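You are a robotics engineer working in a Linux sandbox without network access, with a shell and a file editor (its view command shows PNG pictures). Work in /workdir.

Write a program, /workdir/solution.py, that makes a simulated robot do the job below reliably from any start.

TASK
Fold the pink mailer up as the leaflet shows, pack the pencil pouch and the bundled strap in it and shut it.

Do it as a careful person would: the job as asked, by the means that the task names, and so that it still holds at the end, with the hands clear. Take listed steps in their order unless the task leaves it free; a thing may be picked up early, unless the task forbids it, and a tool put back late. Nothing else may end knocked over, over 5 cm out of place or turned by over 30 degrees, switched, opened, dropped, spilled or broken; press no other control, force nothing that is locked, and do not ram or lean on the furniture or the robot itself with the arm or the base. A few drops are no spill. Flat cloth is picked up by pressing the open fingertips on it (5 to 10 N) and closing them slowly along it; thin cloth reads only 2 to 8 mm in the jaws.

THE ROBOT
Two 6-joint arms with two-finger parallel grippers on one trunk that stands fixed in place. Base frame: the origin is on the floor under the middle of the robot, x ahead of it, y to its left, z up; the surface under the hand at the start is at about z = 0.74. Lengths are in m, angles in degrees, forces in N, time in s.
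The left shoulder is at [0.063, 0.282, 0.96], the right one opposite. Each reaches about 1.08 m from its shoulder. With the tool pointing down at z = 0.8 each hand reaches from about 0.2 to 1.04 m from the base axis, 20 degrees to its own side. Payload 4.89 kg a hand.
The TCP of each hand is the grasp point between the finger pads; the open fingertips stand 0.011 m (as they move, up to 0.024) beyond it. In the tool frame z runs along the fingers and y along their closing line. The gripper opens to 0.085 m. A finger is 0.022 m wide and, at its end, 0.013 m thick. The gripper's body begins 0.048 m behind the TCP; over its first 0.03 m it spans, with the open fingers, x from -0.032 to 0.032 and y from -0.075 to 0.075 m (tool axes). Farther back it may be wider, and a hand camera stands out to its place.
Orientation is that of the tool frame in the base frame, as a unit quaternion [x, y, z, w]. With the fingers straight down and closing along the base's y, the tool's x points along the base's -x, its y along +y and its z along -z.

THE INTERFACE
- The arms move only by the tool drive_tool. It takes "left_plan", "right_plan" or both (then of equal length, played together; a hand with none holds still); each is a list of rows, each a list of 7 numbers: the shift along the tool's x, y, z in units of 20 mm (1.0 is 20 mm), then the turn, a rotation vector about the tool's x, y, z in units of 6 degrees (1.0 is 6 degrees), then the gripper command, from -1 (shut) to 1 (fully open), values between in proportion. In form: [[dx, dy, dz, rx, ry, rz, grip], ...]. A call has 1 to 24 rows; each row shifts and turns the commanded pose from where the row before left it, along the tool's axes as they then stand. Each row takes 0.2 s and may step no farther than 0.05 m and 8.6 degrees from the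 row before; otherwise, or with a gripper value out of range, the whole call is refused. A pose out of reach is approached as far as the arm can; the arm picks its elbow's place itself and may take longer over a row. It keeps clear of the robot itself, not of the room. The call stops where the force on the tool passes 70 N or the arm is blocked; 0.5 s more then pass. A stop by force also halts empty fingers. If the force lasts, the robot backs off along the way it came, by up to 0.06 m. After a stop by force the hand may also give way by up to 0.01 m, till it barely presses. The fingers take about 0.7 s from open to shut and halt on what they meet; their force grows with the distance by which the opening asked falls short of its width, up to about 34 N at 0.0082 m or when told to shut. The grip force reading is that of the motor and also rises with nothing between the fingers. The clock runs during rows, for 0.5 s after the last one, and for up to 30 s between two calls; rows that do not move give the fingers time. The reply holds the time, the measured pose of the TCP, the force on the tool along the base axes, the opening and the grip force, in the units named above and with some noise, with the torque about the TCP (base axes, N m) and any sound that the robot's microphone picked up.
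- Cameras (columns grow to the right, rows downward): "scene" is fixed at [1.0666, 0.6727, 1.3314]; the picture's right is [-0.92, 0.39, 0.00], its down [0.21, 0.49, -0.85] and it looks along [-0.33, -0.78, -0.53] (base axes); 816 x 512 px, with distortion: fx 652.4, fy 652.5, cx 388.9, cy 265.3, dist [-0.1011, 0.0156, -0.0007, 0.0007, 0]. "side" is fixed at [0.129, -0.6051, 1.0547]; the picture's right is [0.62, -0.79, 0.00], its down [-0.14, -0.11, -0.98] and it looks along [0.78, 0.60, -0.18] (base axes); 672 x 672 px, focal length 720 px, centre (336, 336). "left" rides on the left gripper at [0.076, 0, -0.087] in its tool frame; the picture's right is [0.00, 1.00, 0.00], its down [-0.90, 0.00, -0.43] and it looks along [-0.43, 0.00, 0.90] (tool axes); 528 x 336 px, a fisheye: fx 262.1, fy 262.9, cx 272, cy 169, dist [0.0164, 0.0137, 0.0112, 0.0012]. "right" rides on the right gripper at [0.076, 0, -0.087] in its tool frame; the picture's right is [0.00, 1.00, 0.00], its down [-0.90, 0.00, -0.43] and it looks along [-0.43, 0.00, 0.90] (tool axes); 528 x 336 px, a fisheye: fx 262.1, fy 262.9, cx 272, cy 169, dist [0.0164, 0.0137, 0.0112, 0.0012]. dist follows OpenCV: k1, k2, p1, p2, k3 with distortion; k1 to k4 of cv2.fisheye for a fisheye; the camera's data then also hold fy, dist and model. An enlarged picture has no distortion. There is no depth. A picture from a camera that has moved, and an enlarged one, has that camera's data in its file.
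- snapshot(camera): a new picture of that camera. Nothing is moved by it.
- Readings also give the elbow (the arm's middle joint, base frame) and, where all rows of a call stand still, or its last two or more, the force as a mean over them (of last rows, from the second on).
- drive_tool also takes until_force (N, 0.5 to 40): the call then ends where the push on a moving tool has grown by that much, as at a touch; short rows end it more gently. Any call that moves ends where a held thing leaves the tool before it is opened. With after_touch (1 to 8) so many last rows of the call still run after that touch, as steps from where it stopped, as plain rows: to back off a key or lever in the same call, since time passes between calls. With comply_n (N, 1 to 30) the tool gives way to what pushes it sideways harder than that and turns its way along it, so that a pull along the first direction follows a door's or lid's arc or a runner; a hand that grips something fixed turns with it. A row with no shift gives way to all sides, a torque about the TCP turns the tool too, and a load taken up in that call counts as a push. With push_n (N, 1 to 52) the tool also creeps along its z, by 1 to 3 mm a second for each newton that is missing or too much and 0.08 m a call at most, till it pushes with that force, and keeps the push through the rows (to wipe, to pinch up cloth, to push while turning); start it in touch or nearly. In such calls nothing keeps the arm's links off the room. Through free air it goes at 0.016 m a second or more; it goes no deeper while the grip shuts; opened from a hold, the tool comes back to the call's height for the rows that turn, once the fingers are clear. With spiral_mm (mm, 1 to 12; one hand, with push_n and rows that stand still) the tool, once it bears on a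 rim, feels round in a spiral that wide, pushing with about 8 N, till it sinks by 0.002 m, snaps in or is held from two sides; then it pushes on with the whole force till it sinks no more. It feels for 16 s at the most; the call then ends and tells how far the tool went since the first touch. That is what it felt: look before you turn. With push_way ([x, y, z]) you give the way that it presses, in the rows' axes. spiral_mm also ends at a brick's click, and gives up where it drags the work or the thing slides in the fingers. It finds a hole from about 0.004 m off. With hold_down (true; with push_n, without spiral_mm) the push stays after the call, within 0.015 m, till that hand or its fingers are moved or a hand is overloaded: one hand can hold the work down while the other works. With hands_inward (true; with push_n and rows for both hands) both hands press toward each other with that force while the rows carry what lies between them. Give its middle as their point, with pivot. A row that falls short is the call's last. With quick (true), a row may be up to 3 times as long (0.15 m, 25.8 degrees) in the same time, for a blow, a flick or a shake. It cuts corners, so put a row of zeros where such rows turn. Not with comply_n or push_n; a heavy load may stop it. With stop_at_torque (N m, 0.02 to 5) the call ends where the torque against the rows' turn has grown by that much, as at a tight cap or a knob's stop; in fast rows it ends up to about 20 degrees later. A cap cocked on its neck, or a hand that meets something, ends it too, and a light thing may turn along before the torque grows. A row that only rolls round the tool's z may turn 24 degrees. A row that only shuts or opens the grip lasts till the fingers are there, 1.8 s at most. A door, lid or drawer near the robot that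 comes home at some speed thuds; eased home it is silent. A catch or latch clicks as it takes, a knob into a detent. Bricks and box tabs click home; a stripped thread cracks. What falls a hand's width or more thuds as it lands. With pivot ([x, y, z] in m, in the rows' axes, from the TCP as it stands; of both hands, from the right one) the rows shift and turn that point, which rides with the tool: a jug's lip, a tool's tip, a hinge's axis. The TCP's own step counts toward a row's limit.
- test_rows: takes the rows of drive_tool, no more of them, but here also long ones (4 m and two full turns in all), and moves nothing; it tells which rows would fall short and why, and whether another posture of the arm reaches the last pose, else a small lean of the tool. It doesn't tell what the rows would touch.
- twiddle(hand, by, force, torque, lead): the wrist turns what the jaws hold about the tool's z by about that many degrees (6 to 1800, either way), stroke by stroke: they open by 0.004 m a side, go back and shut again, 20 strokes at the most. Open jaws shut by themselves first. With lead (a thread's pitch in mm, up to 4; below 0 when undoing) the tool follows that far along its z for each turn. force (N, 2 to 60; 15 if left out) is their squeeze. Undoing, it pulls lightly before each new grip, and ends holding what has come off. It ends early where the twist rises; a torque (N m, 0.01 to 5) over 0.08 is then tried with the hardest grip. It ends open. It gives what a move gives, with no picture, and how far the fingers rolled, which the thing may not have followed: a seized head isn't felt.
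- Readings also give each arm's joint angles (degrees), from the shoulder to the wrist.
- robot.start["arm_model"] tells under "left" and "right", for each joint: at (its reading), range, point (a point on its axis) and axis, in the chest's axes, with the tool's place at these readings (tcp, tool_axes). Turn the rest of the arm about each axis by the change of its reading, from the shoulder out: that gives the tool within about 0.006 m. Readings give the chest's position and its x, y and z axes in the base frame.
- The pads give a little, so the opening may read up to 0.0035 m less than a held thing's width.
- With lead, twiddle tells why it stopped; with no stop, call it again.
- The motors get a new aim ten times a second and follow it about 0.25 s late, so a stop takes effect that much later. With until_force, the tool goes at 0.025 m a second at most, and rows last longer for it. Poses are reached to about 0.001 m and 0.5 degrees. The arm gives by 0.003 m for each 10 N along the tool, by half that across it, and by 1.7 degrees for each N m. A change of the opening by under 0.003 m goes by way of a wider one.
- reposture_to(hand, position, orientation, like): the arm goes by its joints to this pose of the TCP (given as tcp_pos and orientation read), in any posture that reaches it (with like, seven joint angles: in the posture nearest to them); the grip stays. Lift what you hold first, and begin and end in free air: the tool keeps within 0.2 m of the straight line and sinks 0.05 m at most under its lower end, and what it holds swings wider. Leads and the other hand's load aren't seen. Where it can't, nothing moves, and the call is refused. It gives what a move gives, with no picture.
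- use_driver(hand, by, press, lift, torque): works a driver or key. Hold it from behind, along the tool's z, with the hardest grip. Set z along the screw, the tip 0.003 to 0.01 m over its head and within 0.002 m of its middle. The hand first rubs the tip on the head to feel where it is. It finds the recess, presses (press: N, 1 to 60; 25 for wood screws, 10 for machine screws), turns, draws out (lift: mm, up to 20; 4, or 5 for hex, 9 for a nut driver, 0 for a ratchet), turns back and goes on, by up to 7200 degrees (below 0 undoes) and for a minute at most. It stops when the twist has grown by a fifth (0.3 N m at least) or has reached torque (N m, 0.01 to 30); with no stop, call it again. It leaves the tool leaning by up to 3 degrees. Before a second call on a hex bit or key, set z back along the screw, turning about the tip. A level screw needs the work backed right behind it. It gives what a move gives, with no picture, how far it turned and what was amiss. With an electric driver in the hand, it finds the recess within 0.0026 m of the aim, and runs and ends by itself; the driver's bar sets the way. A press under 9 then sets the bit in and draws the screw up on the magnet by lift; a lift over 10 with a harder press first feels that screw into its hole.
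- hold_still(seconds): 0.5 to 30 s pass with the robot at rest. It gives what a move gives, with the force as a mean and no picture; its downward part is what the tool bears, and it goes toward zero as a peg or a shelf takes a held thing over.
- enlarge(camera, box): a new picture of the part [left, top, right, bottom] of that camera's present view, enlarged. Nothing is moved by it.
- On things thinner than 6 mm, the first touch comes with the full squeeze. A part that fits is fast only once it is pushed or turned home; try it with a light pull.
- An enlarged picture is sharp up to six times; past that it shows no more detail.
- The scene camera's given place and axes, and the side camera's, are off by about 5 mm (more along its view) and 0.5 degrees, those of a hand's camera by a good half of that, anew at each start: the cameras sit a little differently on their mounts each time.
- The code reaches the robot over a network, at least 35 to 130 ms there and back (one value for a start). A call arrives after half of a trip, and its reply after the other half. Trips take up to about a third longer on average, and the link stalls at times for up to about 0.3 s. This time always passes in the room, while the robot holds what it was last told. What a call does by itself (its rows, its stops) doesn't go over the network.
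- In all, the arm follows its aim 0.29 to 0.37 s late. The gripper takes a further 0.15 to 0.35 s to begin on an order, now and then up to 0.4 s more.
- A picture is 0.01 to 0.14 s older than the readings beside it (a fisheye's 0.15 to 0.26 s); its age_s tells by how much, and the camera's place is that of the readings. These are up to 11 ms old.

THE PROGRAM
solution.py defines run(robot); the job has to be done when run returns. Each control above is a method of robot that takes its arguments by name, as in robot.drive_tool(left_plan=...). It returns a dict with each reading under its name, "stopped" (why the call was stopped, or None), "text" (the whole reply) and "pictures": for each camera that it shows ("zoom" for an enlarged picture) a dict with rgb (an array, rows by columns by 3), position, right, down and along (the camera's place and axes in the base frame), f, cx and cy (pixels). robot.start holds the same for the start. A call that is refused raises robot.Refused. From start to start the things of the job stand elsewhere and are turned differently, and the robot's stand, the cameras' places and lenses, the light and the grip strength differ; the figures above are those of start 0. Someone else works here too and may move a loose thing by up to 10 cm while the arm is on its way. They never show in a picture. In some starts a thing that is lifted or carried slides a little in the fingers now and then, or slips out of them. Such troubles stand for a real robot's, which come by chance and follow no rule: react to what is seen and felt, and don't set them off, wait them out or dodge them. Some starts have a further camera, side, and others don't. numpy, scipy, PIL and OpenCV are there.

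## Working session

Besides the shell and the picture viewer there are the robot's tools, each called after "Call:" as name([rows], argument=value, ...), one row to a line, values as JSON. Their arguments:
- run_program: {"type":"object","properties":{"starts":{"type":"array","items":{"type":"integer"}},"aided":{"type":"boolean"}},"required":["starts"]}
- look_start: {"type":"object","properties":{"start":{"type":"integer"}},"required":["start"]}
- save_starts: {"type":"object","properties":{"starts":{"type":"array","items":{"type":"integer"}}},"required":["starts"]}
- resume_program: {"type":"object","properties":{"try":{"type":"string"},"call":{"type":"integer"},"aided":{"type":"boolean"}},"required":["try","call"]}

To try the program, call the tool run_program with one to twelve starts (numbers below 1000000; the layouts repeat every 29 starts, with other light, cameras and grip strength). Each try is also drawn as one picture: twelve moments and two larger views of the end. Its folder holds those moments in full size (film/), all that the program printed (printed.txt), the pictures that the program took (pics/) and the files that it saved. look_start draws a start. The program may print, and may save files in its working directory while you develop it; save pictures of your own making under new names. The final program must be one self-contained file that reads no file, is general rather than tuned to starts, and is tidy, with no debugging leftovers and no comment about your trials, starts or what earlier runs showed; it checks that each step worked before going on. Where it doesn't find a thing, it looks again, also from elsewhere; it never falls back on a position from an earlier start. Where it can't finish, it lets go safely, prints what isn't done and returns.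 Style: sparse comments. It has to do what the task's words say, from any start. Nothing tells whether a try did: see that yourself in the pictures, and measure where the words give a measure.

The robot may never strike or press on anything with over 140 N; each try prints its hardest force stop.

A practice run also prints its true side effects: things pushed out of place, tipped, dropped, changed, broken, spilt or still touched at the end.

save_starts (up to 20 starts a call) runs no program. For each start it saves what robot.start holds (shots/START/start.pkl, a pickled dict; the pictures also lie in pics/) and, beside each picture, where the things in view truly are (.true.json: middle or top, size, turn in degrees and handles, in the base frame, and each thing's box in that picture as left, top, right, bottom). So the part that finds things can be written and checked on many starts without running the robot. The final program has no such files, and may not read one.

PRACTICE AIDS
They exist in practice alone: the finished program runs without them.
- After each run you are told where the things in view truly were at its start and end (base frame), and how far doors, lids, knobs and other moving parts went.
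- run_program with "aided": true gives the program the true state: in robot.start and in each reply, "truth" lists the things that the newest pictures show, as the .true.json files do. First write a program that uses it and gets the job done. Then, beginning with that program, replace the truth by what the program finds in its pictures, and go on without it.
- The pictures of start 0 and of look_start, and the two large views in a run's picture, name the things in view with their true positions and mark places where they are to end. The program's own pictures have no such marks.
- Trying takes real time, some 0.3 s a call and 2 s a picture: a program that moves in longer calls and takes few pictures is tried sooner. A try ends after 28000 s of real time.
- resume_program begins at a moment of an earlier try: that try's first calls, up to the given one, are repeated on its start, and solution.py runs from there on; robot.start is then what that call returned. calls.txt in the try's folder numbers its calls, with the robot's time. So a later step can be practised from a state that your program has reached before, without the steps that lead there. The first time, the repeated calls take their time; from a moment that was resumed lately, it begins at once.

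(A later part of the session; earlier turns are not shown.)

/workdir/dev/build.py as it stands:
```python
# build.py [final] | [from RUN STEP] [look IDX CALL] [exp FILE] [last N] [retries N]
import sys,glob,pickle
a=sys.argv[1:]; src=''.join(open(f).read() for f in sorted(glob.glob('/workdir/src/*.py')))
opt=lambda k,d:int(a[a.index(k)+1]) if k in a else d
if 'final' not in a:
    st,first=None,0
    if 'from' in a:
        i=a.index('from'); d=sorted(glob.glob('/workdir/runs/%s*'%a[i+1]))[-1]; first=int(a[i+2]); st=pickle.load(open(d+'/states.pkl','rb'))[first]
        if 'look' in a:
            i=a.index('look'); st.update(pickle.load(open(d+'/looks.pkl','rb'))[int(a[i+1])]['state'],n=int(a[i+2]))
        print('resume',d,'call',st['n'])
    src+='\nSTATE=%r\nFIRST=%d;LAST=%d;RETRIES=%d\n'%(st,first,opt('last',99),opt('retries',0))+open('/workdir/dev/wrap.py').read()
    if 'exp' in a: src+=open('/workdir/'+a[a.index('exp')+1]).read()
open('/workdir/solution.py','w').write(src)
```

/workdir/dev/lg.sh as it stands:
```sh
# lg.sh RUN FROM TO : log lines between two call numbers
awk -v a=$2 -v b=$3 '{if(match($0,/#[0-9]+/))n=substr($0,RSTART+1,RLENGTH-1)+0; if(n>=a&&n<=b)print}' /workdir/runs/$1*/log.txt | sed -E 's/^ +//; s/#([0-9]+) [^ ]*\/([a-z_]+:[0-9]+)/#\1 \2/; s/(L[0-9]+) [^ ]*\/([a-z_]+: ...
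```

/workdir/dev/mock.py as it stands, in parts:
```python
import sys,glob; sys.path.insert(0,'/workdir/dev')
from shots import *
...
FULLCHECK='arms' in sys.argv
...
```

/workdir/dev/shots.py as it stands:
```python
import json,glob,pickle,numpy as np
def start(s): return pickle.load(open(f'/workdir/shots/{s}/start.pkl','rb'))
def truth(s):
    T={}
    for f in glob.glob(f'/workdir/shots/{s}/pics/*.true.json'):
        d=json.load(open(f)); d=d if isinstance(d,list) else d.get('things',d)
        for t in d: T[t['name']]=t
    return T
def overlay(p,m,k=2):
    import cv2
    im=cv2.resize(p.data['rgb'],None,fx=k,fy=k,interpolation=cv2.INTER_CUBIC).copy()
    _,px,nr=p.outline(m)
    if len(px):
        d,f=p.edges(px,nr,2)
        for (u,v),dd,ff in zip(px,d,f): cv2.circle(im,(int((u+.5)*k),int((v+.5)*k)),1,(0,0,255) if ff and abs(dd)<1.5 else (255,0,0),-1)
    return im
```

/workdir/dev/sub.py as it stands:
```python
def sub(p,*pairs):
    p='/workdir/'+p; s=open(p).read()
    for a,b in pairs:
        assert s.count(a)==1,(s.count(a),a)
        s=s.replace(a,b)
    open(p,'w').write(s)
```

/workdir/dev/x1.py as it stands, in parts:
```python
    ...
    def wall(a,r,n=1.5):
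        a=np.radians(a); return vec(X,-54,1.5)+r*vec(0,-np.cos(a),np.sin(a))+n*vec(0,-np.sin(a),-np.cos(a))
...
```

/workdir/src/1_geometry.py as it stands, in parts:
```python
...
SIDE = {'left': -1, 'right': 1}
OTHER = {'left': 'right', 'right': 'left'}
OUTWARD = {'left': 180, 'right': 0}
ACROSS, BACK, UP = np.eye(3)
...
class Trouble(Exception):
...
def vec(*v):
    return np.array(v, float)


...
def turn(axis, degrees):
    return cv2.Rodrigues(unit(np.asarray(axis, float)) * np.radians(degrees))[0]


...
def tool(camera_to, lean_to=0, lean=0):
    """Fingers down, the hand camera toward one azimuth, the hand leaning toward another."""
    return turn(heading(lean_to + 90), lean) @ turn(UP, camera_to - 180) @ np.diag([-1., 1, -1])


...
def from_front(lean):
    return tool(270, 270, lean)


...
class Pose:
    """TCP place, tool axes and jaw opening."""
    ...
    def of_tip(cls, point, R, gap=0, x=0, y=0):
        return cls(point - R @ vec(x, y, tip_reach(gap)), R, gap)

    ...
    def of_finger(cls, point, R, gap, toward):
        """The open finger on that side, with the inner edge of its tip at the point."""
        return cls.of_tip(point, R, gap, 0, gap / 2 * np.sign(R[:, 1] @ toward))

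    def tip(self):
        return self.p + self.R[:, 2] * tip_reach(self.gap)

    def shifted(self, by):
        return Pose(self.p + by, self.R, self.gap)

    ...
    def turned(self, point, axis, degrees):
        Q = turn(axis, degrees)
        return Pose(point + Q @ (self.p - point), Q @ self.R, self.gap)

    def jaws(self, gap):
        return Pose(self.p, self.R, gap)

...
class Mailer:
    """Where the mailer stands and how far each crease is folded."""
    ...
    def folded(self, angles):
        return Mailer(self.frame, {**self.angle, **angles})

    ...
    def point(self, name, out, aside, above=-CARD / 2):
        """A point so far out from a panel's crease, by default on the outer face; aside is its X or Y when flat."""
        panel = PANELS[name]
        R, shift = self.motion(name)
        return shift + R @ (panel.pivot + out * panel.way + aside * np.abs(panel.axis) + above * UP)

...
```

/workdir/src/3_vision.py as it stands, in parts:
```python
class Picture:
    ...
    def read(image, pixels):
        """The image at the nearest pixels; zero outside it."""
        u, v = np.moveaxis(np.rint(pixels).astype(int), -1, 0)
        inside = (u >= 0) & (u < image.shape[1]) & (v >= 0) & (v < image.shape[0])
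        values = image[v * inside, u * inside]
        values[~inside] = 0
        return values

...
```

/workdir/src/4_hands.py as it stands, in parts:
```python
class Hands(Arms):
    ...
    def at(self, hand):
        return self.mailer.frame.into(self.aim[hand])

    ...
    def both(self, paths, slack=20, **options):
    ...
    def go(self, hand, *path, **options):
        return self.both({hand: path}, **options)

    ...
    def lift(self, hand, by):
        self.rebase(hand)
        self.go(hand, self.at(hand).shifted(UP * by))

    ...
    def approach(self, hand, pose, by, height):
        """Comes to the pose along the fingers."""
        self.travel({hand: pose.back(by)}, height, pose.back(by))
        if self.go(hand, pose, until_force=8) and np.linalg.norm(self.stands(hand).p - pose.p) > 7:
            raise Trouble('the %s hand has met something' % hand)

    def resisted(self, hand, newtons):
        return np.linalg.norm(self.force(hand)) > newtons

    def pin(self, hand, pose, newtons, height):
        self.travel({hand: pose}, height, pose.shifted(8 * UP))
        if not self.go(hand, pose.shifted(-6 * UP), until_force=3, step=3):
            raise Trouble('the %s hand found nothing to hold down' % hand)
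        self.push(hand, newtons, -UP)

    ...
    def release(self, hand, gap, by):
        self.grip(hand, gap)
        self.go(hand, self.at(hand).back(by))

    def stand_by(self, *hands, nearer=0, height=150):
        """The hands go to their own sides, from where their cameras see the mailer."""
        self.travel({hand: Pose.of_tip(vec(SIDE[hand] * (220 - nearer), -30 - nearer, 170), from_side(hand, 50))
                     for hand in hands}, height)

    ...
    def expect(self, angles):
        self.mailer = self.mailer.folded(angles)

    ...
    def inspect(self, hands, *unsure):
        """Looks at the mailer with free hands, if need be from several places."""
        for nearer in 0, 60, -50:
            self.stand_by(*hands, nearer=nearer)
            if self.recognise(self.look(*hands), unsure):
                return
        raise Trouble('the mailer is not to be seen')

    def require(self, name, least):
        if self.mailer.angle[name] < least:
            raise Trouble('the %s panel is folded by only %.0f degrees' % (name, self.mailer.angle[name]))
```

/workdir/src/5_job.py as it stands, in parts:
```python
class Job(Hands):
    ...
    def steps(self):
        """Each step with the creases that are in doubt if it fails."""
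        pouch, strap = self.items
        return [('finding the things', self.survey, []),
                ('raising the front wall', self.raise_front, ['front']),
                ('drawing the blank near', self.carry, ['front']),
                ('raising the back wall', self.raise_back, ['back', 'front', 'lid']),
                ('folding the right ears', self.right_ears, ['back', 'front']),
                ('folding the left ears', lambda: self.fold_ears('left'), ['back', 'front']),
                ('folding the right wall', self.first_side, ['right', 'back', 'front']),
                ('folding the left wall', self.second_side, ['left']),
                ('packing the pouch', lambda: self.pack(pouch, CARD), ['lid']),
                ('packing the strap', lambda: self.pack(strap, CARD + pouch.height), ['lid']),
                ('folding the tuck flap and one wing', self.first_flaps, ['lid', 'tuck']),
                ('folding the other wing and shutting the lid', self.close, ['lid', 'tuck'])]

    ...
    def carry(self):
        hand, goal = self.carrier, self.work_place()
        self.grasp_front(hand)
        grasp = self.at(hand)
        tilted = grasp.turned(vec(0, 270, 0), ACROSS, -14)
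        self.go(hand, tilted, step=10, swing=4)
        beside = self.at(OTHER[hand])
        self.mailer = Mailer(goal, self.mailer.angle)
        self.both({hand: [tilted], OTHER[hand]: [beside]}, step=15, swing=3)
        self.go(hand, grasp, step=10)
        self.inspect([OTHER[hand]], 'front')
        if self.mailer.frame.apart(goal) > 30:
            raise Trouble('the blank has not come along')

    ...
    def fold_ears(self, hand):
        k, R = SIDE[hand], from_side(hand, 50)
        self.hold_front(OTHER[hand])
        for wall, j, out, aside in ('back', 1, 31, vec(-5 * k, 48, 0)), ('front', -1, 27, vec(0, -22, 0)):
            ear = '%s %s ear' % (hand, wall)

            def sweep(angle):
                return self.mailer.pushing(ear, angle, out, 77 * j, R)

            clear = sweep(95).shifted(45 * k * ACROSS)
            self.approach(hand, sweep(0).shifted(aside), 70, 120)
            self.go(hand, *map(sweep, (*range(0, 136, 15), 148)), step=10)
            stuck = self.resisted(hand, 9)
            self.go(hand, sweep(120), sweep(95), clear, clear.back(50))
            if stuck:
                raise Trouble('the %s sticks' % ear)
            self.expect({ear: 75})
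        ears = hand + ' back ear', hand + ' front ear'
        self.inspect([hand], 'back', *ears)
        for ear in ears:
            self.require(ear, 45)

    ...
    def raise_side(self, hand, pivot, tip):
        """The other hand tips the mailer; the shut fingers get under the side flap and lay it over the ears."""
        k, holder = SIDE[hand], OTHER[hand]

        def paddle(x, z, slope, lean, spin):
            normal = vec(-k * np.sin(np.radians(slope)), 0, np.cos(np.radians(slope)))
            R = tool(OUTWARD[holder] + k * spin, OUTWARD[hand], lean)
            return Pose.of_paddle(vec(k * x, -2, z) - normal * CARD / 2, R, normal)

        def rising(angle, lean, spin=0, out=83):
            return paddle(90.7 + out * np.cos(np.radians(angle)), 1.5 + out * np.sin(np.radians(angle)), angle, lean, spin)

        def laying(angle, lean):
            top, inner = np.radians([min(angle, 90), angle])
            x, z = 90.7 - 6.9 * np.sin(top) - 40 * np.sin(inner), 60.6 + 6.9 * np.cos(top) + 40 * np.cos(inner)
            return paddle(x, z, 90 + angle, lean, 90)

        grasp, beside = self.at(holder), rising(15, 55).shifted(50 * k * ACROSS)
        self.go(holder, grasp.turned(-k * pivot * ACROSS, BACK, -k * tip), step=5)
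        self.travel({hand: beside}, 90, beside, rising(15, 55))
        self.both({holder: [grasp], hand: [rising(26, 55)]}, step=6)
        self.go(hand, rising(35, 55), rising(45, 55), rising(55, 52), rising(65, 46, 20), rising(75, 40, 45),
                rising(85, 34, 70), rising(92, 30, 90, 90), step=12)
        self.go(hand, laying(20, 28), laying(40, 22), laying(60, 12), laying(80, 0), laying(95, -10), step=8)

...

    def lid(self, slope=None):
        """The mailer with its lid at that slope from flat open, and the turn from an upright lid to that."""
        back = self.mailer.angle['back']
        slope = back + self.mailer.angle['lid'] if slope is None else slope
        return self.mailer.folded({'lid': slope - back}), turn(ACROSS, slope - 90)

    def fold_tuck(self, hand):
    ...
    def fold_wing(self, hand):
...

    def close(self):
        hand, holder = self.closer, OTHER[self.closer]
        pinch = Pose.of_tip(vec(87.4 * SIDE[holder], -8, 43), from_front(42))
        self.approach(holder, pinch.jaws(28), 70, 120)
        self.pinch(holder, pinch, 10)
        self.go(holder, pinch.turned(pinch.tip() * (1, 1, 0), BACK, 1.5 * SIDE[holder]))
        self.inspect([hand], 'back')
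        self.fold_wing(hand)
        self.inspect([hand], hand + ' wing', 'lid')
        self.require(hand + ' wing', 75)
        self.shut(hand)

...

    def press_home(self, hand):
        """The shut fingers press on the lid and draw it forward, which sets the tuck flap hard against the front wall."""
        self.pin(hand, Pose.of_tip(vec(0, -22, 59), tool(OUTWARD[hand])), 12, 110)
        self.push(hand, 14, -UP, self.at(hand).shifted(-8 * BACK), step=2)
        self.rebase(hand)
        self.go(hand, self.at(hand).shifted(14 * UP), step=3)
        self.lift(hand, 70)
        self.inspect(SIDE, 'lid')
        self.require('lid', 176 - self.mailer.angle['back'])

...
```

```bash
cd /workdir; dev/lg.sh 065_start2 150 181 190 2>/dev/null || bash dev/lg.sh 065_start2 150 181 190; echo; bash dev/lg.sh 065_start3 150 185 190 | grep -E "raise_side|SEE"
```

```text
#150 roll_side:1018 r [86 26 11] w17.2 F [-1 0 2] -1.6 3.1 y1.7 t0 | f=89 lfe=89 lbe=89 rfe=81 rbe=51 ro=5 rt=45 ri=-0  
#151 roll_side:1019 r [87 26 11] w5.9 F [-1 1 3] -1.6 3.1 y1.7 t0 | f=89 lfe=89 lbe=89 rfe=87 rbe=57 ro=4 rt=45 ri=-0  
#152 roll_side:1020 r [87 26 11] w13.3 F [-2 1 3] -1.6 3.1 y1.7 t0 | f=89 lfe=89 lbe=89 rfe=87 rbe=53 ro=3 rt=44 ri=-0  
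#153 roll_side:1018 r [87 26 11] w17.1 F [2 -2 12] -1.6 3.1 y1.7 t0 | f=89 lfe=89 lbe=89 rfe=87 rbe=50 ro=3 rt=44 ri=-0  
#154 roll_side:1019 r [87 26 11] w6.4 F [-2 3 11] -1.6 3.1 y1.7 t0 | f=89 lfe=89 lbe=89 rfe=87 rbe=57 ro=3 rt=44 ri=-0  
#155 roll_side:1020 r [87 26 11] w12.4 F [-0 -0 12] -1.6 3.1 y1.3 t0 | f=89 lfe=89 lbe=89 rfe=87 rbe=53 ro=3 rt=44 ri=-0  
#156 roll_side:1018 r [86 26 11] w17.5 F [2 -2 20] -1.6 3.1 y1.3 t0 | f=89 lfe=89 lbe=89 rfe=87 rbe=50 ro=2 rt=44 ri=-0  
#157 roll_side:1019 r [87 26 10] w5.6 F [-0 -1 20] -1.6 3.1 y1.3 t0 | f=90 lfe=89 lbe=89 rfe=87 rbe=57 ro=3 rt=44 ri=-0  
#158 roll_side:1020 r [87 26 10] w13.3 F [-1 -1 21] -1.6 3.1 y1.3 t0 | b=88 lfe=89 lbe=89 rfe=88 rbe=53 ro=2 rt=44 ri=-0  
#159 roll_side:1018 r [86 26 11] w17.3 F [-0 2 12] -1.6 3.1 y1.7 t0 | b=88 lfe=89 lbe=89 rfe=88 rbe=50 ro=2 rt=44 ri=-0  
#160 roll_side:1019 r [87 26 11] w6.5 F [-1 4 12] -1.6 3.1 y1.7 t0 | f=90 lfe=89 lbe=89 rfe=88 rbe=57 ro=3 rt=44 ri=-0  
#161 roll_side:1020 r [87 26 11] w12.9 F [-2 -0 10] -1.6 3.1 y1.7 t0 | b=88 lfe=89 lbe=89 rfe=87 rbe=53 ro=3 rt=44 ri=-0  
#162 roll_side:1018 r [86 26 16] w16.7 F [-1 -0 -0] -1.6 2.1 y1.3 t0 | b=88 lfe=89 lbe=89 rfe=82 rbe=50 ro=5 rt=44 ri=-0  
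#163 roll_side:1019 r [87 26 16] w5.6 F [0 0 0] -1.6 2.1 y1.3 t0 | f=90 lfe=89 lbe=89 rfe=87 rbe=56 ro=5 rt=44 ri=-0  
#164 roll_side:1020 r [88 26 15] w12.1 F [0 -1 0] -1.6 2.1 y1.3 t0 | f=90 lfe=89 lbe=89 rfe=83 rbe=50 ro=5 rt=44 ri=-0  
#165 roll_side:1018 r [86 26 11] w16.8 F [3 3 10] -1.6 2.1 y1.3 t0 | b=88 lfe=89 lbe=89 rfe=82 rbe=49 ro=2 rt=44 ri=-0  
#166 roll_side:1019 r [87 26 11] w5.3 F [-2 1 8] -1.6 2.1 y1.3 t0 | b=88 lfe=89 lbe=89 rfe=88 rbe=57 ro=3 rt=44 ri=-0  
#167 roll_side:1020 r [87 26 11] w13.2 F [-3 2 10] -1.6 2.1 y1.3 t0 | b=88 lfe=89 lbe=89 rfe=88 rbe=51 ro=2 rt=44 ri=-0  
#168 roll_side:1023 r [87 26 10] w13.6 F [-1 2 38] -1.6 2.1 y1.3 t0 | b=88 lfe=89 lbe=89 rfe=88 rbe=51 ro=0 rt=44 ri=-0  
#169 roll_side:1025 r [87 24 14] w13.6 F [0 -0 -0] -1.6 2.1 y1.3 t0 | f=90 lfe=89 lbe=89 rfe=82 rbe=52 ro=5 rt=44 ri=-0  
#170 roll_side:1026 r [87 23 15] w40.5 F [-0 0 -0] -1.6 2.1 y1.0 t0 | f=90 lfe=89 lbe=89 rfe=78 rbe=39 ro=5 rt=44 ri=-0  
#171 roll_side:1027 r [89 21 95] w40.5 F [0 0 1] -1.6 2.1 y0.8 t0 | f=90 b=88 lfe=89 lbe=89 rfe=78 rbe=57  
#172 first_side:1037 l [-90 4 18] w50.0 F [0 0 0] -1.6 2.1 y0.8 t0 | f=68 b=84 lfe=77 lbe=76 rfe=78 rbe=57  
#173 first_side:1037 l [-90 -21 72] w50.0 F [0 -0 1] -1.6 2.1 y1.0 t0 | f=68 lfe=77 lbe=76 rfe=78 rbe=57 ro=5 ri=-0  
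#174 first_side:1039 l [-220 -31 168] w0.0 F [0 1 0] -1.6 2.1 y1.0 t0 | lfe=77 lbe=76 rfe=78 rbe=57 ro=5 rt=44 ri=-0  
SEE #177 L17 first_side:1039 True [0.79, 0.92] -0.2 0.4 y0.2 t0 | lfe=77(73) lbe=76(71) rfe=78(90) rbe=57(90) ro=5(8) rt=44(21) ri=-0(21)
TROUBLE #177 the right outer panel is folded by only 8 degrees ['first_side:1040', 'require:724'] -0.2 0.4 y0.2 t0 | lfe=77 lbe=76 rfe=78 rbe=57 ro=5 rt=44 ri=-0
TEXT time: 372.4 left_tcp_pos: [0.5719, 0.1444, 0.9236] left_orientation: [0.648, -0.634, 0.303, 0.295] left_wrist_force: [0.2, -0.3, 0.5] left_mean force: [0.2, 0.03, 0.22] left_torque: [-0
END real 581

SEE #166 L17 first_side:1039 True [0.88, 0.88] 1.2 -0.0 y-0.5 t0 | lfe=77(73) lbe=78(71) rfe=89 rbe=89 ro=90 rt=94(58) ri=86(90)
SEE #173 L18 hold_front:913 True [0.93, 0.94] 0.1 0.6 y0.4 t0 | f=87 b=86 lfe=77(73) lbe=78(71) rfe=89 rbe=89 ro=90 rt=94(58) ri=86(90)
#174 raise_side:993 r [39 -54 44] w2.9 F [1 -0 -1] 2.1 1.6 y-0.6 t12 | f=87 b=86 lfe=77 rfe=89 rbe=89 ro=90 rt=94 ri=86  
#175 raise_side:994 l [-175 -1 13] w0.2 F [-0 -1 0] 2.1 1.6 y-0.2 t12 | f=87 b=86 lfe=77 lbe=78 rfe=89 rbe=89 ro=90 rt=94 ri=86  
#176 raise_side:995 r [32 -56 34] w3.0 F [1 1 -0] 0.1 -0.4 y-0.2 t0 | f=87 b=86 lfe=77 lbe=78 lo=23 lt=8 li=7 rfe=89 rbe=89 ro=90 rt=94 ri=86  
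#177 raise_side:996 l [-94 -1 87] w0.2 F [-2 -0 0] 1.2 -1.4 y0.1 t1 | f=86 lfe=90 lbe=90 lo=90 lt=5 li=4 rfe=89 rbe=89 ro=90 rt=94 ri=86  
#178 raise_side:998 l [-48 -2 61] w0.2 F [-1 0 1] 0.1 -0.4 y-0.2 t1 | f=85 b=86 lfe=90 lbe=90 lo=90 lt=85 li=11 rfe=89 ro=90 rt=94 ri=86  
```

```bash
cd /workdir; for r in 065_start2 065_start3 065_start5 065_start8 065_start14 064_start2 064_start5; do echo $r; grep -E "raise_side|SEE.*clasp" runs/$r/log.txt | sed -E 's/^ +//; s/#([0-9]+) [^ ]*\/([a-z_]+:[0-9]+)/#\1 \2/; s/(L[0-9]+) [^ ]*\/([a-z_]+:[0-9]+)/\1 \2/; s/\. +/ /g; s/ (lfe|lbe|rfe|rbe)=[0-9()]+//g' | cut -c1-150 | head -6; done
```

```text
065_start2
SEE #141 L16 clasp_ears:972 True [0.89, 0.9] box 1.4 0.1 y-0.2 t0 | f=89(87) b=88
#142 raise_side:993 l [-89 6 32.] w2.8 F [ 0 -1 -0.] box -0.6 0.1 y-0.2 t8 | f=89 b=88  
#143 raise_side:994 r [176 -2 12.] w0.0 F [ 1 -0 -0.] box -0.6 0.1 y0.1 t8 | f=89 b=88  
#144 raise_side:995 l [-89 6 16.] w3.1 F [-1 2 8.] box -0.6 0.1 y0.4 t0 | f=89 b=88 ro=19 rt=11 ri=8  
#145 raise_side:996 r [94 -1 89.] w0.0 F [-0 -0 -0.] box -2.6 1.2 y0.4 t0 | f=89 ro=7  
#146 raise_side:998 r [48 -2 58.] w0.0 F [ 1 -0 -1.] box -2.6 1.2 y-0.2 t0 | f=89 b=87  
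065_start3
SEE #144 L16 clasp_ears:972 True [0.84, 0.84] box 0.7 -0.4 y0.2 t0 | f=90(87) b=87
#145 raise_side:993 l [-90 5 32.] w3.2 F [-1 0 -1.] box -2.3 -0.5 y-0.8 t8 | f=90 b=87  
#146 raise_side:994 r [175 -2 11.] w0.0 F [0 1 1.] box -2.3 -1.5 y-0.4 t8 | f=90 b=87  
#147 raise_side:995 l [-86 5 16.] w3.2 F [-1 -0 2.] box 2.7 -0.4 y0.2 t2 | f=90 ro=17 rt=12 ri=10  
#148 raise_side:996 r [95 -3 87.] w0.0 F [1 1 0.] box 1.7 -1.4 y-0.7 t1 | f=88 ro=90 rt=5 ri=4  
#149 raise_side:998 r [48 -1 62.] w0.0 F [ 0 -0 2.] box 0.7 -0.4 y-0.1 t0 | f=88 ro=90 rt=82 ri=10  
065_start5
SEE #145 L16 clasp_ears:972 True [0.86, 0.86] box 0.7 -0.6 y-0.3 t0 | f=89 b=89
#146 raise_side:993 l [-90 6 29.] w3.3 F [ 0 -0 -0.] box -2.3 0.5 y-0.3 t8 | f=89 b=89  
#147 raise_side:994 r [177 -3 12.] w0.1 F [-0 1 0.] box -2.2 1.5 y-0.1 t8 | f=89 b=89  
#148 raise_side:995 l [-87 8 12.] w3.0 F [-0 1 2.] box 0.8 2.4 y0.2 t1 | f=88 ro=19 rt=12 ri=11  
#149 raise_side:996 r [95 -2 89.] w0.1 F [ 2 0 -1.] box 0.7 0.4 y-0.7 t0 | f=87 ro=90 rt=5 ri=4  
#150 raise_side:998 r [48 -1 60.] w0.1 F [1 1 2.] box -0.3 0.4 y-0.4 t0 | f=87 ro=90 rt=85 ri=10  
065_start8
SEE #141 L16 clasp_ears:972 True [0.86, 0.84] box 0.6 0.3 y-0.1 t0 | f=90(87) b=88
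#142 raise_side:993 l [-89 5 29.] w2.7 F [ 0 0 -0.] box -1.4 0.2 y-0.1 t8 | f=90 b=88  
#143 raise_side:994 r [177 -2 13.] w0.0 F [-0 0 -0.] box -1.4 0.2 y-0.3 t8 | f=90 b=88  
#144 raise_side:995 l [-87 6 13.] w3.0 F [-1 0 1.] box 1.6 1.3 y-0.3 t1 | f=90 ro=21 rt=10 ri=8  
#145 raise_side:996 r [96 -3 88.] w0.0 F [-0 -1 0.] box 0.6 0.3 y-1.0 t0 | f=90 ro=90 rt=5 ri=4  
#146 raise_side:998 r [46 -2 60.] w0.0 F [-0 -1 1.] box 0.6 0.3 y-0.3 t0 | f=90 b=88 ro=90 rt=84 ri=10  
065_start14
SEE #144 L16 clasp_ears:972 True [0.77, 0.77] box -0.8 -0.8 y-0.2 t0 | f=82(87) b=85 rw=-4(0)
#145 raise_side:993 l [-91 6 30.] w2.8 F [ 0 0 -1.] box -2.2 -2.5 y-0.2 t8 | f=82 b=85  
#146 raise_side:994 r [176 2 12.] w0.0 F [ 0 -0 0.] box -2.2 -2.5 y-0.3 t8 | f=82 b=85  
#147 raise_side:995 l [-88 9 13.] w3.4 F [-1 0 0.] box 0.2 -1.0 y-0.5 t1 | f=82 b=85 ro=23 rt=8 ri=7  
#148 raise_side:996 r [95 -4 89.] w0.0 F [ 1 -1 1.] box -1.0 -1.8 y-1.4 t0 | f=82 rw=-4 ro=90 rt=5 ri=4  
#149 raise_side:998 r [49 -1 60.] w0.0 F [-0 1 2.] box 0.2 -1.0 y-0.8 t0 | b=85 rw=-4 ro=90 rt=74 ri=22  
064_start2
SEE #140 L16 clasp_ears:971 True [0.9, 0.9] box 1.8 -0.1 y0.1 t0 | f=87 b=83
#141 raise_side:992 l [-91 6 37.] w2.7 F [0 0 0.] box -1.2 -0.0 y0.1 t8 | f=87 b=83  
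#142 raise_side:993 r [180 -4 11.] w0.0 F [-0 0 0.] box -2.2 0.0 y-0.0 t8 | f=87 b=83  
#143 raise_side:994 l [-86 9 21.] w3.6 F [0 1 1.] box 1.9 1.9 y-0.0 t1 | f=87 ro=24 rt=8 ri=6  
#144 raise_side:995 r [95 -1 87.] w0.0 F [ 1 0 -0.] box -0.1 0.9 y-0.7 t0 | f=87 ro=90 rt=6 ri=4  
#145 raise_side:997 r [49 -2 59.] w0.0 F [1 1 3.] box -0.1 1.9 y-0.0 t0 | f=87 b=83 ro=90 rt=84 ri=13  
064_start5
```

```bash
cd /workdir; for r in 065_start2 065_start3 065_start5 065_start8 065_start14; do echo $r; grep -E "raise_side|SEE.*clasp|SEE.*right_ears" runs/$r/log.txt | sed -E 's/^ +//; s/#([0-9]+) [^ ]*\/([a-z_]+:[0-9]+)/#\1 \2/; s/(L[0-9]+) [^ ]*\/([a-z_]+:[0-9]+)/\1 \2/; s/\. +/ /g; s/.*\|//' | cut -c1-150 | head -9 | tail -7; done
```

```text
065_start2
 lbe=-15(-12) rfe=78(75) rbe=74
 f=89(87) b=88 lfe=90 lbe=90 rfe=78(75) rbe=74
 f=89 b=88 lfe=90 lbe=90 rfe=77  
 f=89 b=88 lfe=90 lbe=90 rfe=77  
 f=89 b=88 lfe=89 lbe=90 rfe=78 ro=19 rt=11 ri=8  
 f=89 lfe=90 lbe=90 rfe=78 rbe=74 ro=7  
 f=89 b=87 lfe=90 lbe=90 rfe=78 rbe=74  
065_start3
 f=90(87) b=87 lfe=90 lbe=90 rfe=78(75) rbe=76
 f=90 b=87 lfe=90 lbe=90 rfe=78  
 f=90 b=87 lfe=90 lbe=90 rfe=78  
 f=90 lfe=89 lbe=90 rfe=78 rbe=76 ro=17 rt=12 ri=10  
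 f=88 lfe=90 lbe=90 rfe=90 rbe=90 ro=90 rt=5 ri=4  
 f=88 lfe=90 lbe=90 rfe=90 rbe=90 ro=90 rt=82 ri=10  
 f=87 b=86 lfe=77 rfe=89 rbe=89 ro=90 rt=94 ri=86  
065_start5
 f=89 b=89 lfe=90 lbe=90 rfe=77(75) rbe=78(75)
 f=89 b=89 lfe=90 lbe=90  
 f=89 b=89 lfe=90 lbe=90 rfe=77  
 f=88 lfe=89 lbe=90 rfe=77 rbe=78 ro=19 rt=12 ri=11  
 f=87 lfe=90 lbe=90 rfe=90 rbe=90 ro=90 rt=5 ri=4  
 f=87 lfe=90 lbe=90 rfe=90 rbe=90 ro=90 rt=85 ri=10  
 f=87 b=88 lfe=80 rfe=89 rbe=89 ro=90 rt=92 ri=87  
065_start8
 f=90(87) b=88 lfe=90 lbe=90 rfe=82(75) rbe=78(75)
 f=90 b=88 lfe=90 lbe=90 rfe=82  
 f=90 b=88 lfe=90 lbe=90 rbe=78  
 f=90 lfe=90 lbe=90 rfe=82 rbe=78 ro=21 rt=10 ri=8  
 f=90 lfe=91 lbe=90 rfe=90 rbe=90 ro=90 rt=5 ri=4  
 f=90 b=88 lfe=90 lbe=90 rfe=90 rbe=90 ro=90 rt=84 ri=10  
 f=88 b=87 lfe=79 rfe=89 rbe=89 ro=90 rt=93 ri=86  
065_start14
 f=82(87) b=85 lfe=89 lbe=90 rfe=80(75) rbe=75 rw=-4(0)
 f=82 b=85 lfe=90 lbe=90 rfe=80  
 f=82 b=85 lfe=90 lbe=90 rbe=75  
 f=82 b=85 lfe=90 lbe=90 rbe=75 ro=23 rt=8 ri=7  
 f=82 lfe=92 lbe=91 rfe=90 rbe=90 rw=-4 ro=90 rt=5 ri=4  
 b=85 lfe=91 lbe=90 rfe=90 rbe=90 rw=-4 ro=90 rt=74 ri=22  
 f=87 b=85 lfe=77 lbe=77 rfe=89 rbe=89 rw=-4 ro=90 rt=86 ri=93  
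```

```bash
cd /workdir
cat > tmp/p1.py <<'E'
import sys; sys.path.insert(0,'/workdir/dev')
from sub import sub
s=open('/workdir/src/5_job.py').read()
a=s.index("    def close(self):"); b=s.index("    def press_home(")
new='''    def second_wing(self):
        hand, holder = self.closer, OTHER[self.closer]
        pinch = Pose.of_tip(vec(87.4 * SIDE[holder], -8, 43), from_front(42))
        self.approach(holder, pinch.jaws(28), 70, 120)
        self.pinch(holder, pinch, 10)
        self.go(holder, pinch.turned(pinch.tip() * (1, 1, 0), BACK, 1.5 * SIDE[holder]))
        self.inspect([hand], 'back')
        self.fold_wing(hand)
        self.go(holder, pinch)
        self.release(holder, 28, 90)
        self.inspect(SIDE, hand + ' wing', 'lid', 'back')
        self.require(hand + ' wing', 75)

    def shut(self):
        """The jaws take the ridge of lid and tuck flap between them and steer the flap in behind the front wall."""
        hand, holder, gap = self.closer, OTHER[self.closer], 32
        aside = 22 * SIDE[hand]

        def on_lid(slope, out, lean):
            return Pose.of_finger(self.lid(slope)[0].point('lid', out, aside), tool(OUTWARD[hand], 270, lean), gap, BACK)

        def astride(slope, tuck):
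            mailer, lean = self.lid(slope)[0].folded({'tuck': tuck}), np.interp(slope, (92, 158), (0, 26))
            lid, flap = ([mailer.point(name, out, aside) for out in (0, 1)] for name in ('lid', 'tuck'))
            span = flap[0] - lid[0] + gap * turn(ACROSS, lean) @ BACK
            return on_lid(slope, np.linalg.solve(np.c_[lid[1] - lid[0], flap[0] - flap[1]][1:], span[1:])[0], lean)

        def steer(*stations, step=8):
            self.go(hand, *(astride(*at) for at in stations), step=step)
            if self.gap(hand) > gap + 6 or self.resisted(hand, 12):
                raise Trouble('a flap catches on a wall')

        outward = tool(OUTWARD[holder], OUTWARD[holder], 25)
        self.pin(holder, Pose.of_tip(vec(86 * SIDE[holder], 0, 64), outward, x=-11), 20, 120)
        catch = astride(self.slope(), 108)
        self.approach(hand, catch.back(45).shifted(5 * BACK), 30, 240)
        self.go(hand, catch.back(8).shifted(3 * BACK), catch, step=5)
        steer((100, 110), (110, 111), (122, 112))
        steer((132, 113), (142, 113))
        steer((150, 113), (158, 108), (163, 100), step=5)
        self.go(hand, on_lid(168, 76, 5), on_lid(178, 76, -10), on_lid(183, 76, -10), step=5, swing=5)
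        self.lift(hand, 90)
        self.lift(holder, 80)
        self.expect({'back': 89, 'lid': 90, 'tuck': 90, 'left wing': 90, 'right wing': 90})
        self.stand_by(holder)
        self.press_home(hand)

'''
open('/workdir/src/5_job.py','w').write(s[:a]+new+s[b:])
sub('src/5_job.py',
("""                ('folding the other wing and shutting the lid', self.close, ['lid', 'tuck'])]""",
"""                ('folding the other wing', self.second_wing, ['lid', 'tuck']),
                ('shutting the lid', self.shut, ['lid', 'tuck'])]"""),
("""        beside = self.at(OTHER[hand])
        self.mailer = Mailer(goal, self.mailer.angle)
        self.both({hand: [tilted], OTHER[hand]: [beside]}, step=15, swing=3)
""","""        self.mailer = Mailer(goal, self.mailer.angle)
        self.stand_by(OTHER[hand], height=200)
        self.go(hand, tilted, step=15, swing=3)
"""),
("vec(0, -22, 0)):","vec(0, -28, 0)):"),
("""        def rising(angle, lean, spin=0, out=83):
""","""        def rising(angle, lean, spin=0):
            out = np.interp(angle, (45, 92), (68, 90))
"""),
("""rising(15, 55).shifted(50 * k * ACROSS)""","""rising(19, 55).shifted(66 * k * ACROSS)"""),
("""beside, rising(15, 55))""","""beside, rising(19, 55))"""),
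("""hand: [rising(26, 55)]}, step=6)
        self.go(hand, rising(35, 55), rising(45, 55), rising(55, 52), rising(65, 46, 20), rising(75, 40, 45),
                rising(85, 34, 70), rising(92, 30, 90, 90), step=12)""",
"""hand: [rising(28, 55)]}, step=6)
        self.go(hand, rising(36, 55), rising(45, 55), step=4)
        self.go(hand, rising(55, 52), rising(65, 46, 20), rising(75, 40, 45), rising(85, 34, 70), rising(92, 30, 90), step=12)"""),
("""    def lid(self, slope=None):
        \"\"\"The mailer with its lid at that slope from flat open, and the turn from an upright lid to that.\"\"\"
        back = self.mailer.angle['back']
        slope = back + self.mailer.angle['lid'] if slope is None else slope
        return self.mailer.folded({'lid': slope - back}), turn(ACROSS, slope - 90)
""","""    def slope(self):
        \"\"\"How far the lid has come from flat open.\"\"\"
        return self.mailer.angle['back'] + self.mailer.angle['lid']

    def lid(self, slope=None):
        \"\"\"The mailer with its lid at that slope, and the turn from an upright lid to that.\"\"\"
        slope = self.slope() if slope is None else slope
        return self.mailer.folded({'lid': slope - self.mailer.angle['back']}), turn(ACROSS, slope - 90)
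"""),
)
E
python tmp/p1.py && cat dev/mock.py | head -70
```

```text
import sys,glob; sys.path.insert(0,'/workdir/dev')
from shots import *
import kin
exec(''.join(open(f).read() for f in sorted(glob.glob('/workdir/src/*.py'))))
np.set_printoptions(precision=0,suppress=True,linewidth=200)
def true_frame(t): return Frame(t['centre'][0]*1000,t['centre'][1]*1000,t['yaw'])
class Bot:
    Refused=KeyError
    def __init__(s,n):
        s.start=start(n); s.L={h:Linkage(s.start,h) for h in SIDE}; s.q={h:s.L[h].home.copy() for h in SIDE}; s.K={h:kin.Arm(h) for h in SIDE}
        s.P={h:Pose(*s.L[h].forward(s.q[h])[:2],85) for h in SIDE}; s.notes={}; s.stage=''; s.calls=0; s.t=0; s.obst=None
    def note(s,key,v,info):
        k=(s.stage,key)
        if k not in s.notes or v<s.notes[k][0]: s.notes[k]=(round(v),info)
    def reply(s):
        r={'stopped':None}
        for h,p in s.P.items():
            r.update({h+'_tcp_pos':p.p/1000,h+'_orientation':Rotation.from_matrix(p.R).as_quat(),h+'_opening':max(p.gap,3)/1000,h+'_wrist_force':[0,0,0],h+'_torque':[0,0,0]})
        return r
    def hold_still(s,seconds): return s.reply()
    def drive_tool(s,**kw):
        s.calls+=1; n=len(kw.get('left_plan') or kw['right_plan']); s.t+=.2*n+.5
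        import inspect; where=[f.function+':%d'%f.lineno for f in inspect.stack(0) if f.function in Job.__dict__ and f.function!='__init__'][:1]
        for i in range(n):
            for h in SIDE:
                if h+'_plan' not in kw: continue
                r=np.array(kw[h+'_plan'][i]); p=s.P[h]; assert np.linalg.norm(r[:3])<=2.5 and np.linalg.norm(r[3:6])*6<=8.6
                s.P[h]=p=Pose(p.p+p.R@r[:3]*20,p.R@Rotation.from_rotvec(np.radians(r[3:6]*6)).as_matrix(),(r[6]+1)*42.5)
                L=s.L[h]; q=L.follow(s.q[h],p)
                if q is None: s.note(h+' reach',-1,where); continue
                m=np.minimum(q-L.low,L.high-q); m[2]=min(q[2]-14,164-q[2])
                if m.min()<8: s.note(h+' J%d'%(m.argmin()+1),m.min(),where)
                if np.abs(q-s.q[h]).max()>30: s.note(h+' jump',-np.abs(q-s.q[h]).max(),where)
                s.q[h]=q; s.K[h].q=q
            if i%3==2 or i==n-1:
                d=kin.between(s.K['left'],s.K['right'],s.P['left'].gap,s.P['right'].gap) if FULLCHECK else (99,)
                if d[0]<15: s.note('arms',d[0],(d[1:],where))
                for h in SIDE:
                    if h+'_plan' not in kw: continue
                    for k,v,r in kin.body(s.K[h],s.P[h].gap):
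                        for nm,tree in s.obst.items():
                            d=tree.query(v,distance_upper_bound=r+15)[0].min()-r
                            if d<(15 if nm!='box' else 2.5): s.note(h+' '+nm,d,(k,where))
        r=s.reply()
        if kw.get('until_force')==3: r['stopped']='touch'
        return r
class Mock(Job):
    def look(s,*h): return []
    def recognise(s,p,u): return True
    def feel(s,*a): pass
    def spot(s,item,hand): return True
    def draw_near(s,item):
        super().draw_near(item); m=s.mailer.frame.into(item.frame.o)*(1,1,0); w=vec(205*np.sign(m[0]),170,0)-m; w*=min(1,110/np.linalg.norm(w))
        item.frame=Frame(*s.mailer.frame.out(m+w)[:2],item.frame.yaw); print('   drag',item.name,m[:2],w[:2])
    def pick(s,item):
        s.robot.obst.pop(item.name); r=super().pick(item); item.find=lambda *a:Frame(*s.mailer.frame.o[:2],s.mailer.frame.yaw); s.picks=getattr(s,'picks',[])+[r]; return r
    def survey(s):
        T=s.T; s.overview(720,230); m=true_frame(T['pink mailer']); x,y,_=m.o
        s.travel({hand: s.mailer.frame.into(Pose.of_tip(vec(x-50, y/2 - k * 170, BENCH + 300), tool(180, 0, 10))) for hand, k in SIDE.items()}, 300)
        s.mailer=Mailer(m); s.bench=bench_of(T)
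        for it in s.items: it.frame=true_frame(T[it.name])
def bench_of(T):
    if T['pencil pouch']['centre'][0]<.7:
        T['pivot pin']=dict(centre=[.838,-.322],yaw=-45,size=[.016,.016,.046]); T['press ram']=dict(centre=[.944,-.216],yaw=-45,size=[.02,.02,.096])
    if 'pivot pin' not in T:
        r=([T[n]['centre'] for n in ('press ram','return spring') if n in T]+[[0,T['pencil pouch']['centre'][1]-.55]])[0]; T['pivot pin']=dict(centre=[.715,r[1]],yaw=-90,size=[.016,.016,.046])
    p=true_frame(T['pivot pin']); return Frame(*p.out(vec(-650,-130,0))[:2],p.yaw)
def obstacles(T):
    B=bench_of(T); O={}; lf=true_frame(T['leaflet']) if 'leaflet' in T else Frame(*B.out(vec(270,556,0))[:2],B.yaw)
    g=grid(np.arange(-210,211,10),np.arange(0,1.01,.03)); O['leaflet']=lf.out(np.c_[g[:,0],-96+186*g[:,1],265*g[:,1]])
```

```bash
cd /workdir; sed -n 70,100p dev/mock.py; nproc; (for g in "0 1 2 3 4" "5 6 7 8 9" "10 11 12 13 14" "15 16 17 18 19"; do timeout 560 python dev/mock.py $g arms > tmp/mock_$(echo $g | cut -d' ' -f1).txt 2>&1 & done; wait); cat tmp/mock_0.txt tmp/mock_5.txt tmp/mock_10.txt tmp/mock_15.txt | grep -v " box" | cut -c1-170 | head -120
```

```text
    g=grid(np.arange(-210,211,10),np.arange(0,1.01,.03)); O['leaflet']=lf.out(np.c_[g[:,0],-96+186*g[:,1],265*g[:,1]])
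    for n,t in T.items():
        if n in('pivot pin','press ram','return spring','ball grip','pencil pouch','bundled strap'):
            h=np.array(t['size'])*500; O[n]=true_frame(t).out(kin.boxpts(-h*[1,1,0],h*[1,1,2]))
    return {k:spatial.KDTree(v) for k,v in O.items()}
FULLCHECK='arms' in sys.argv
if __name__=='__main__':
  for n in [int(a) for a in sys.argv[1:] if a.isdigit()]:
    b=Bot(n); j=Mock(b); j.T=truth(n); b.obst=obstacles(j.T)
    for name,step,_ in j.steps():
        b.stage=name
        if 'packing' in name: b.obst['box']=spatial.KDTree(j.mailer.frame.out(j.mailer.rim()[0]))
        else: b.obst.pop('box',0)
        try: step()
        except Trouble as e:
            import traceback; print('  TROUBLE',name,e,[f.name+':%d'%f.lineno for f in traceback.extract_tb(e.__traceback__)][1:3]); break
    print(n,'at',j.mailer.frame.o[:2],j.mailer.frame.yaw,getattr(j,'carrier',''),getattr(j,'picks',''),'calls',b.calls,'t%.0f'%b.t)
    for (st,k),v in b.notes.items(): print('    ',st[-16:],'|',k,*v)
2
```

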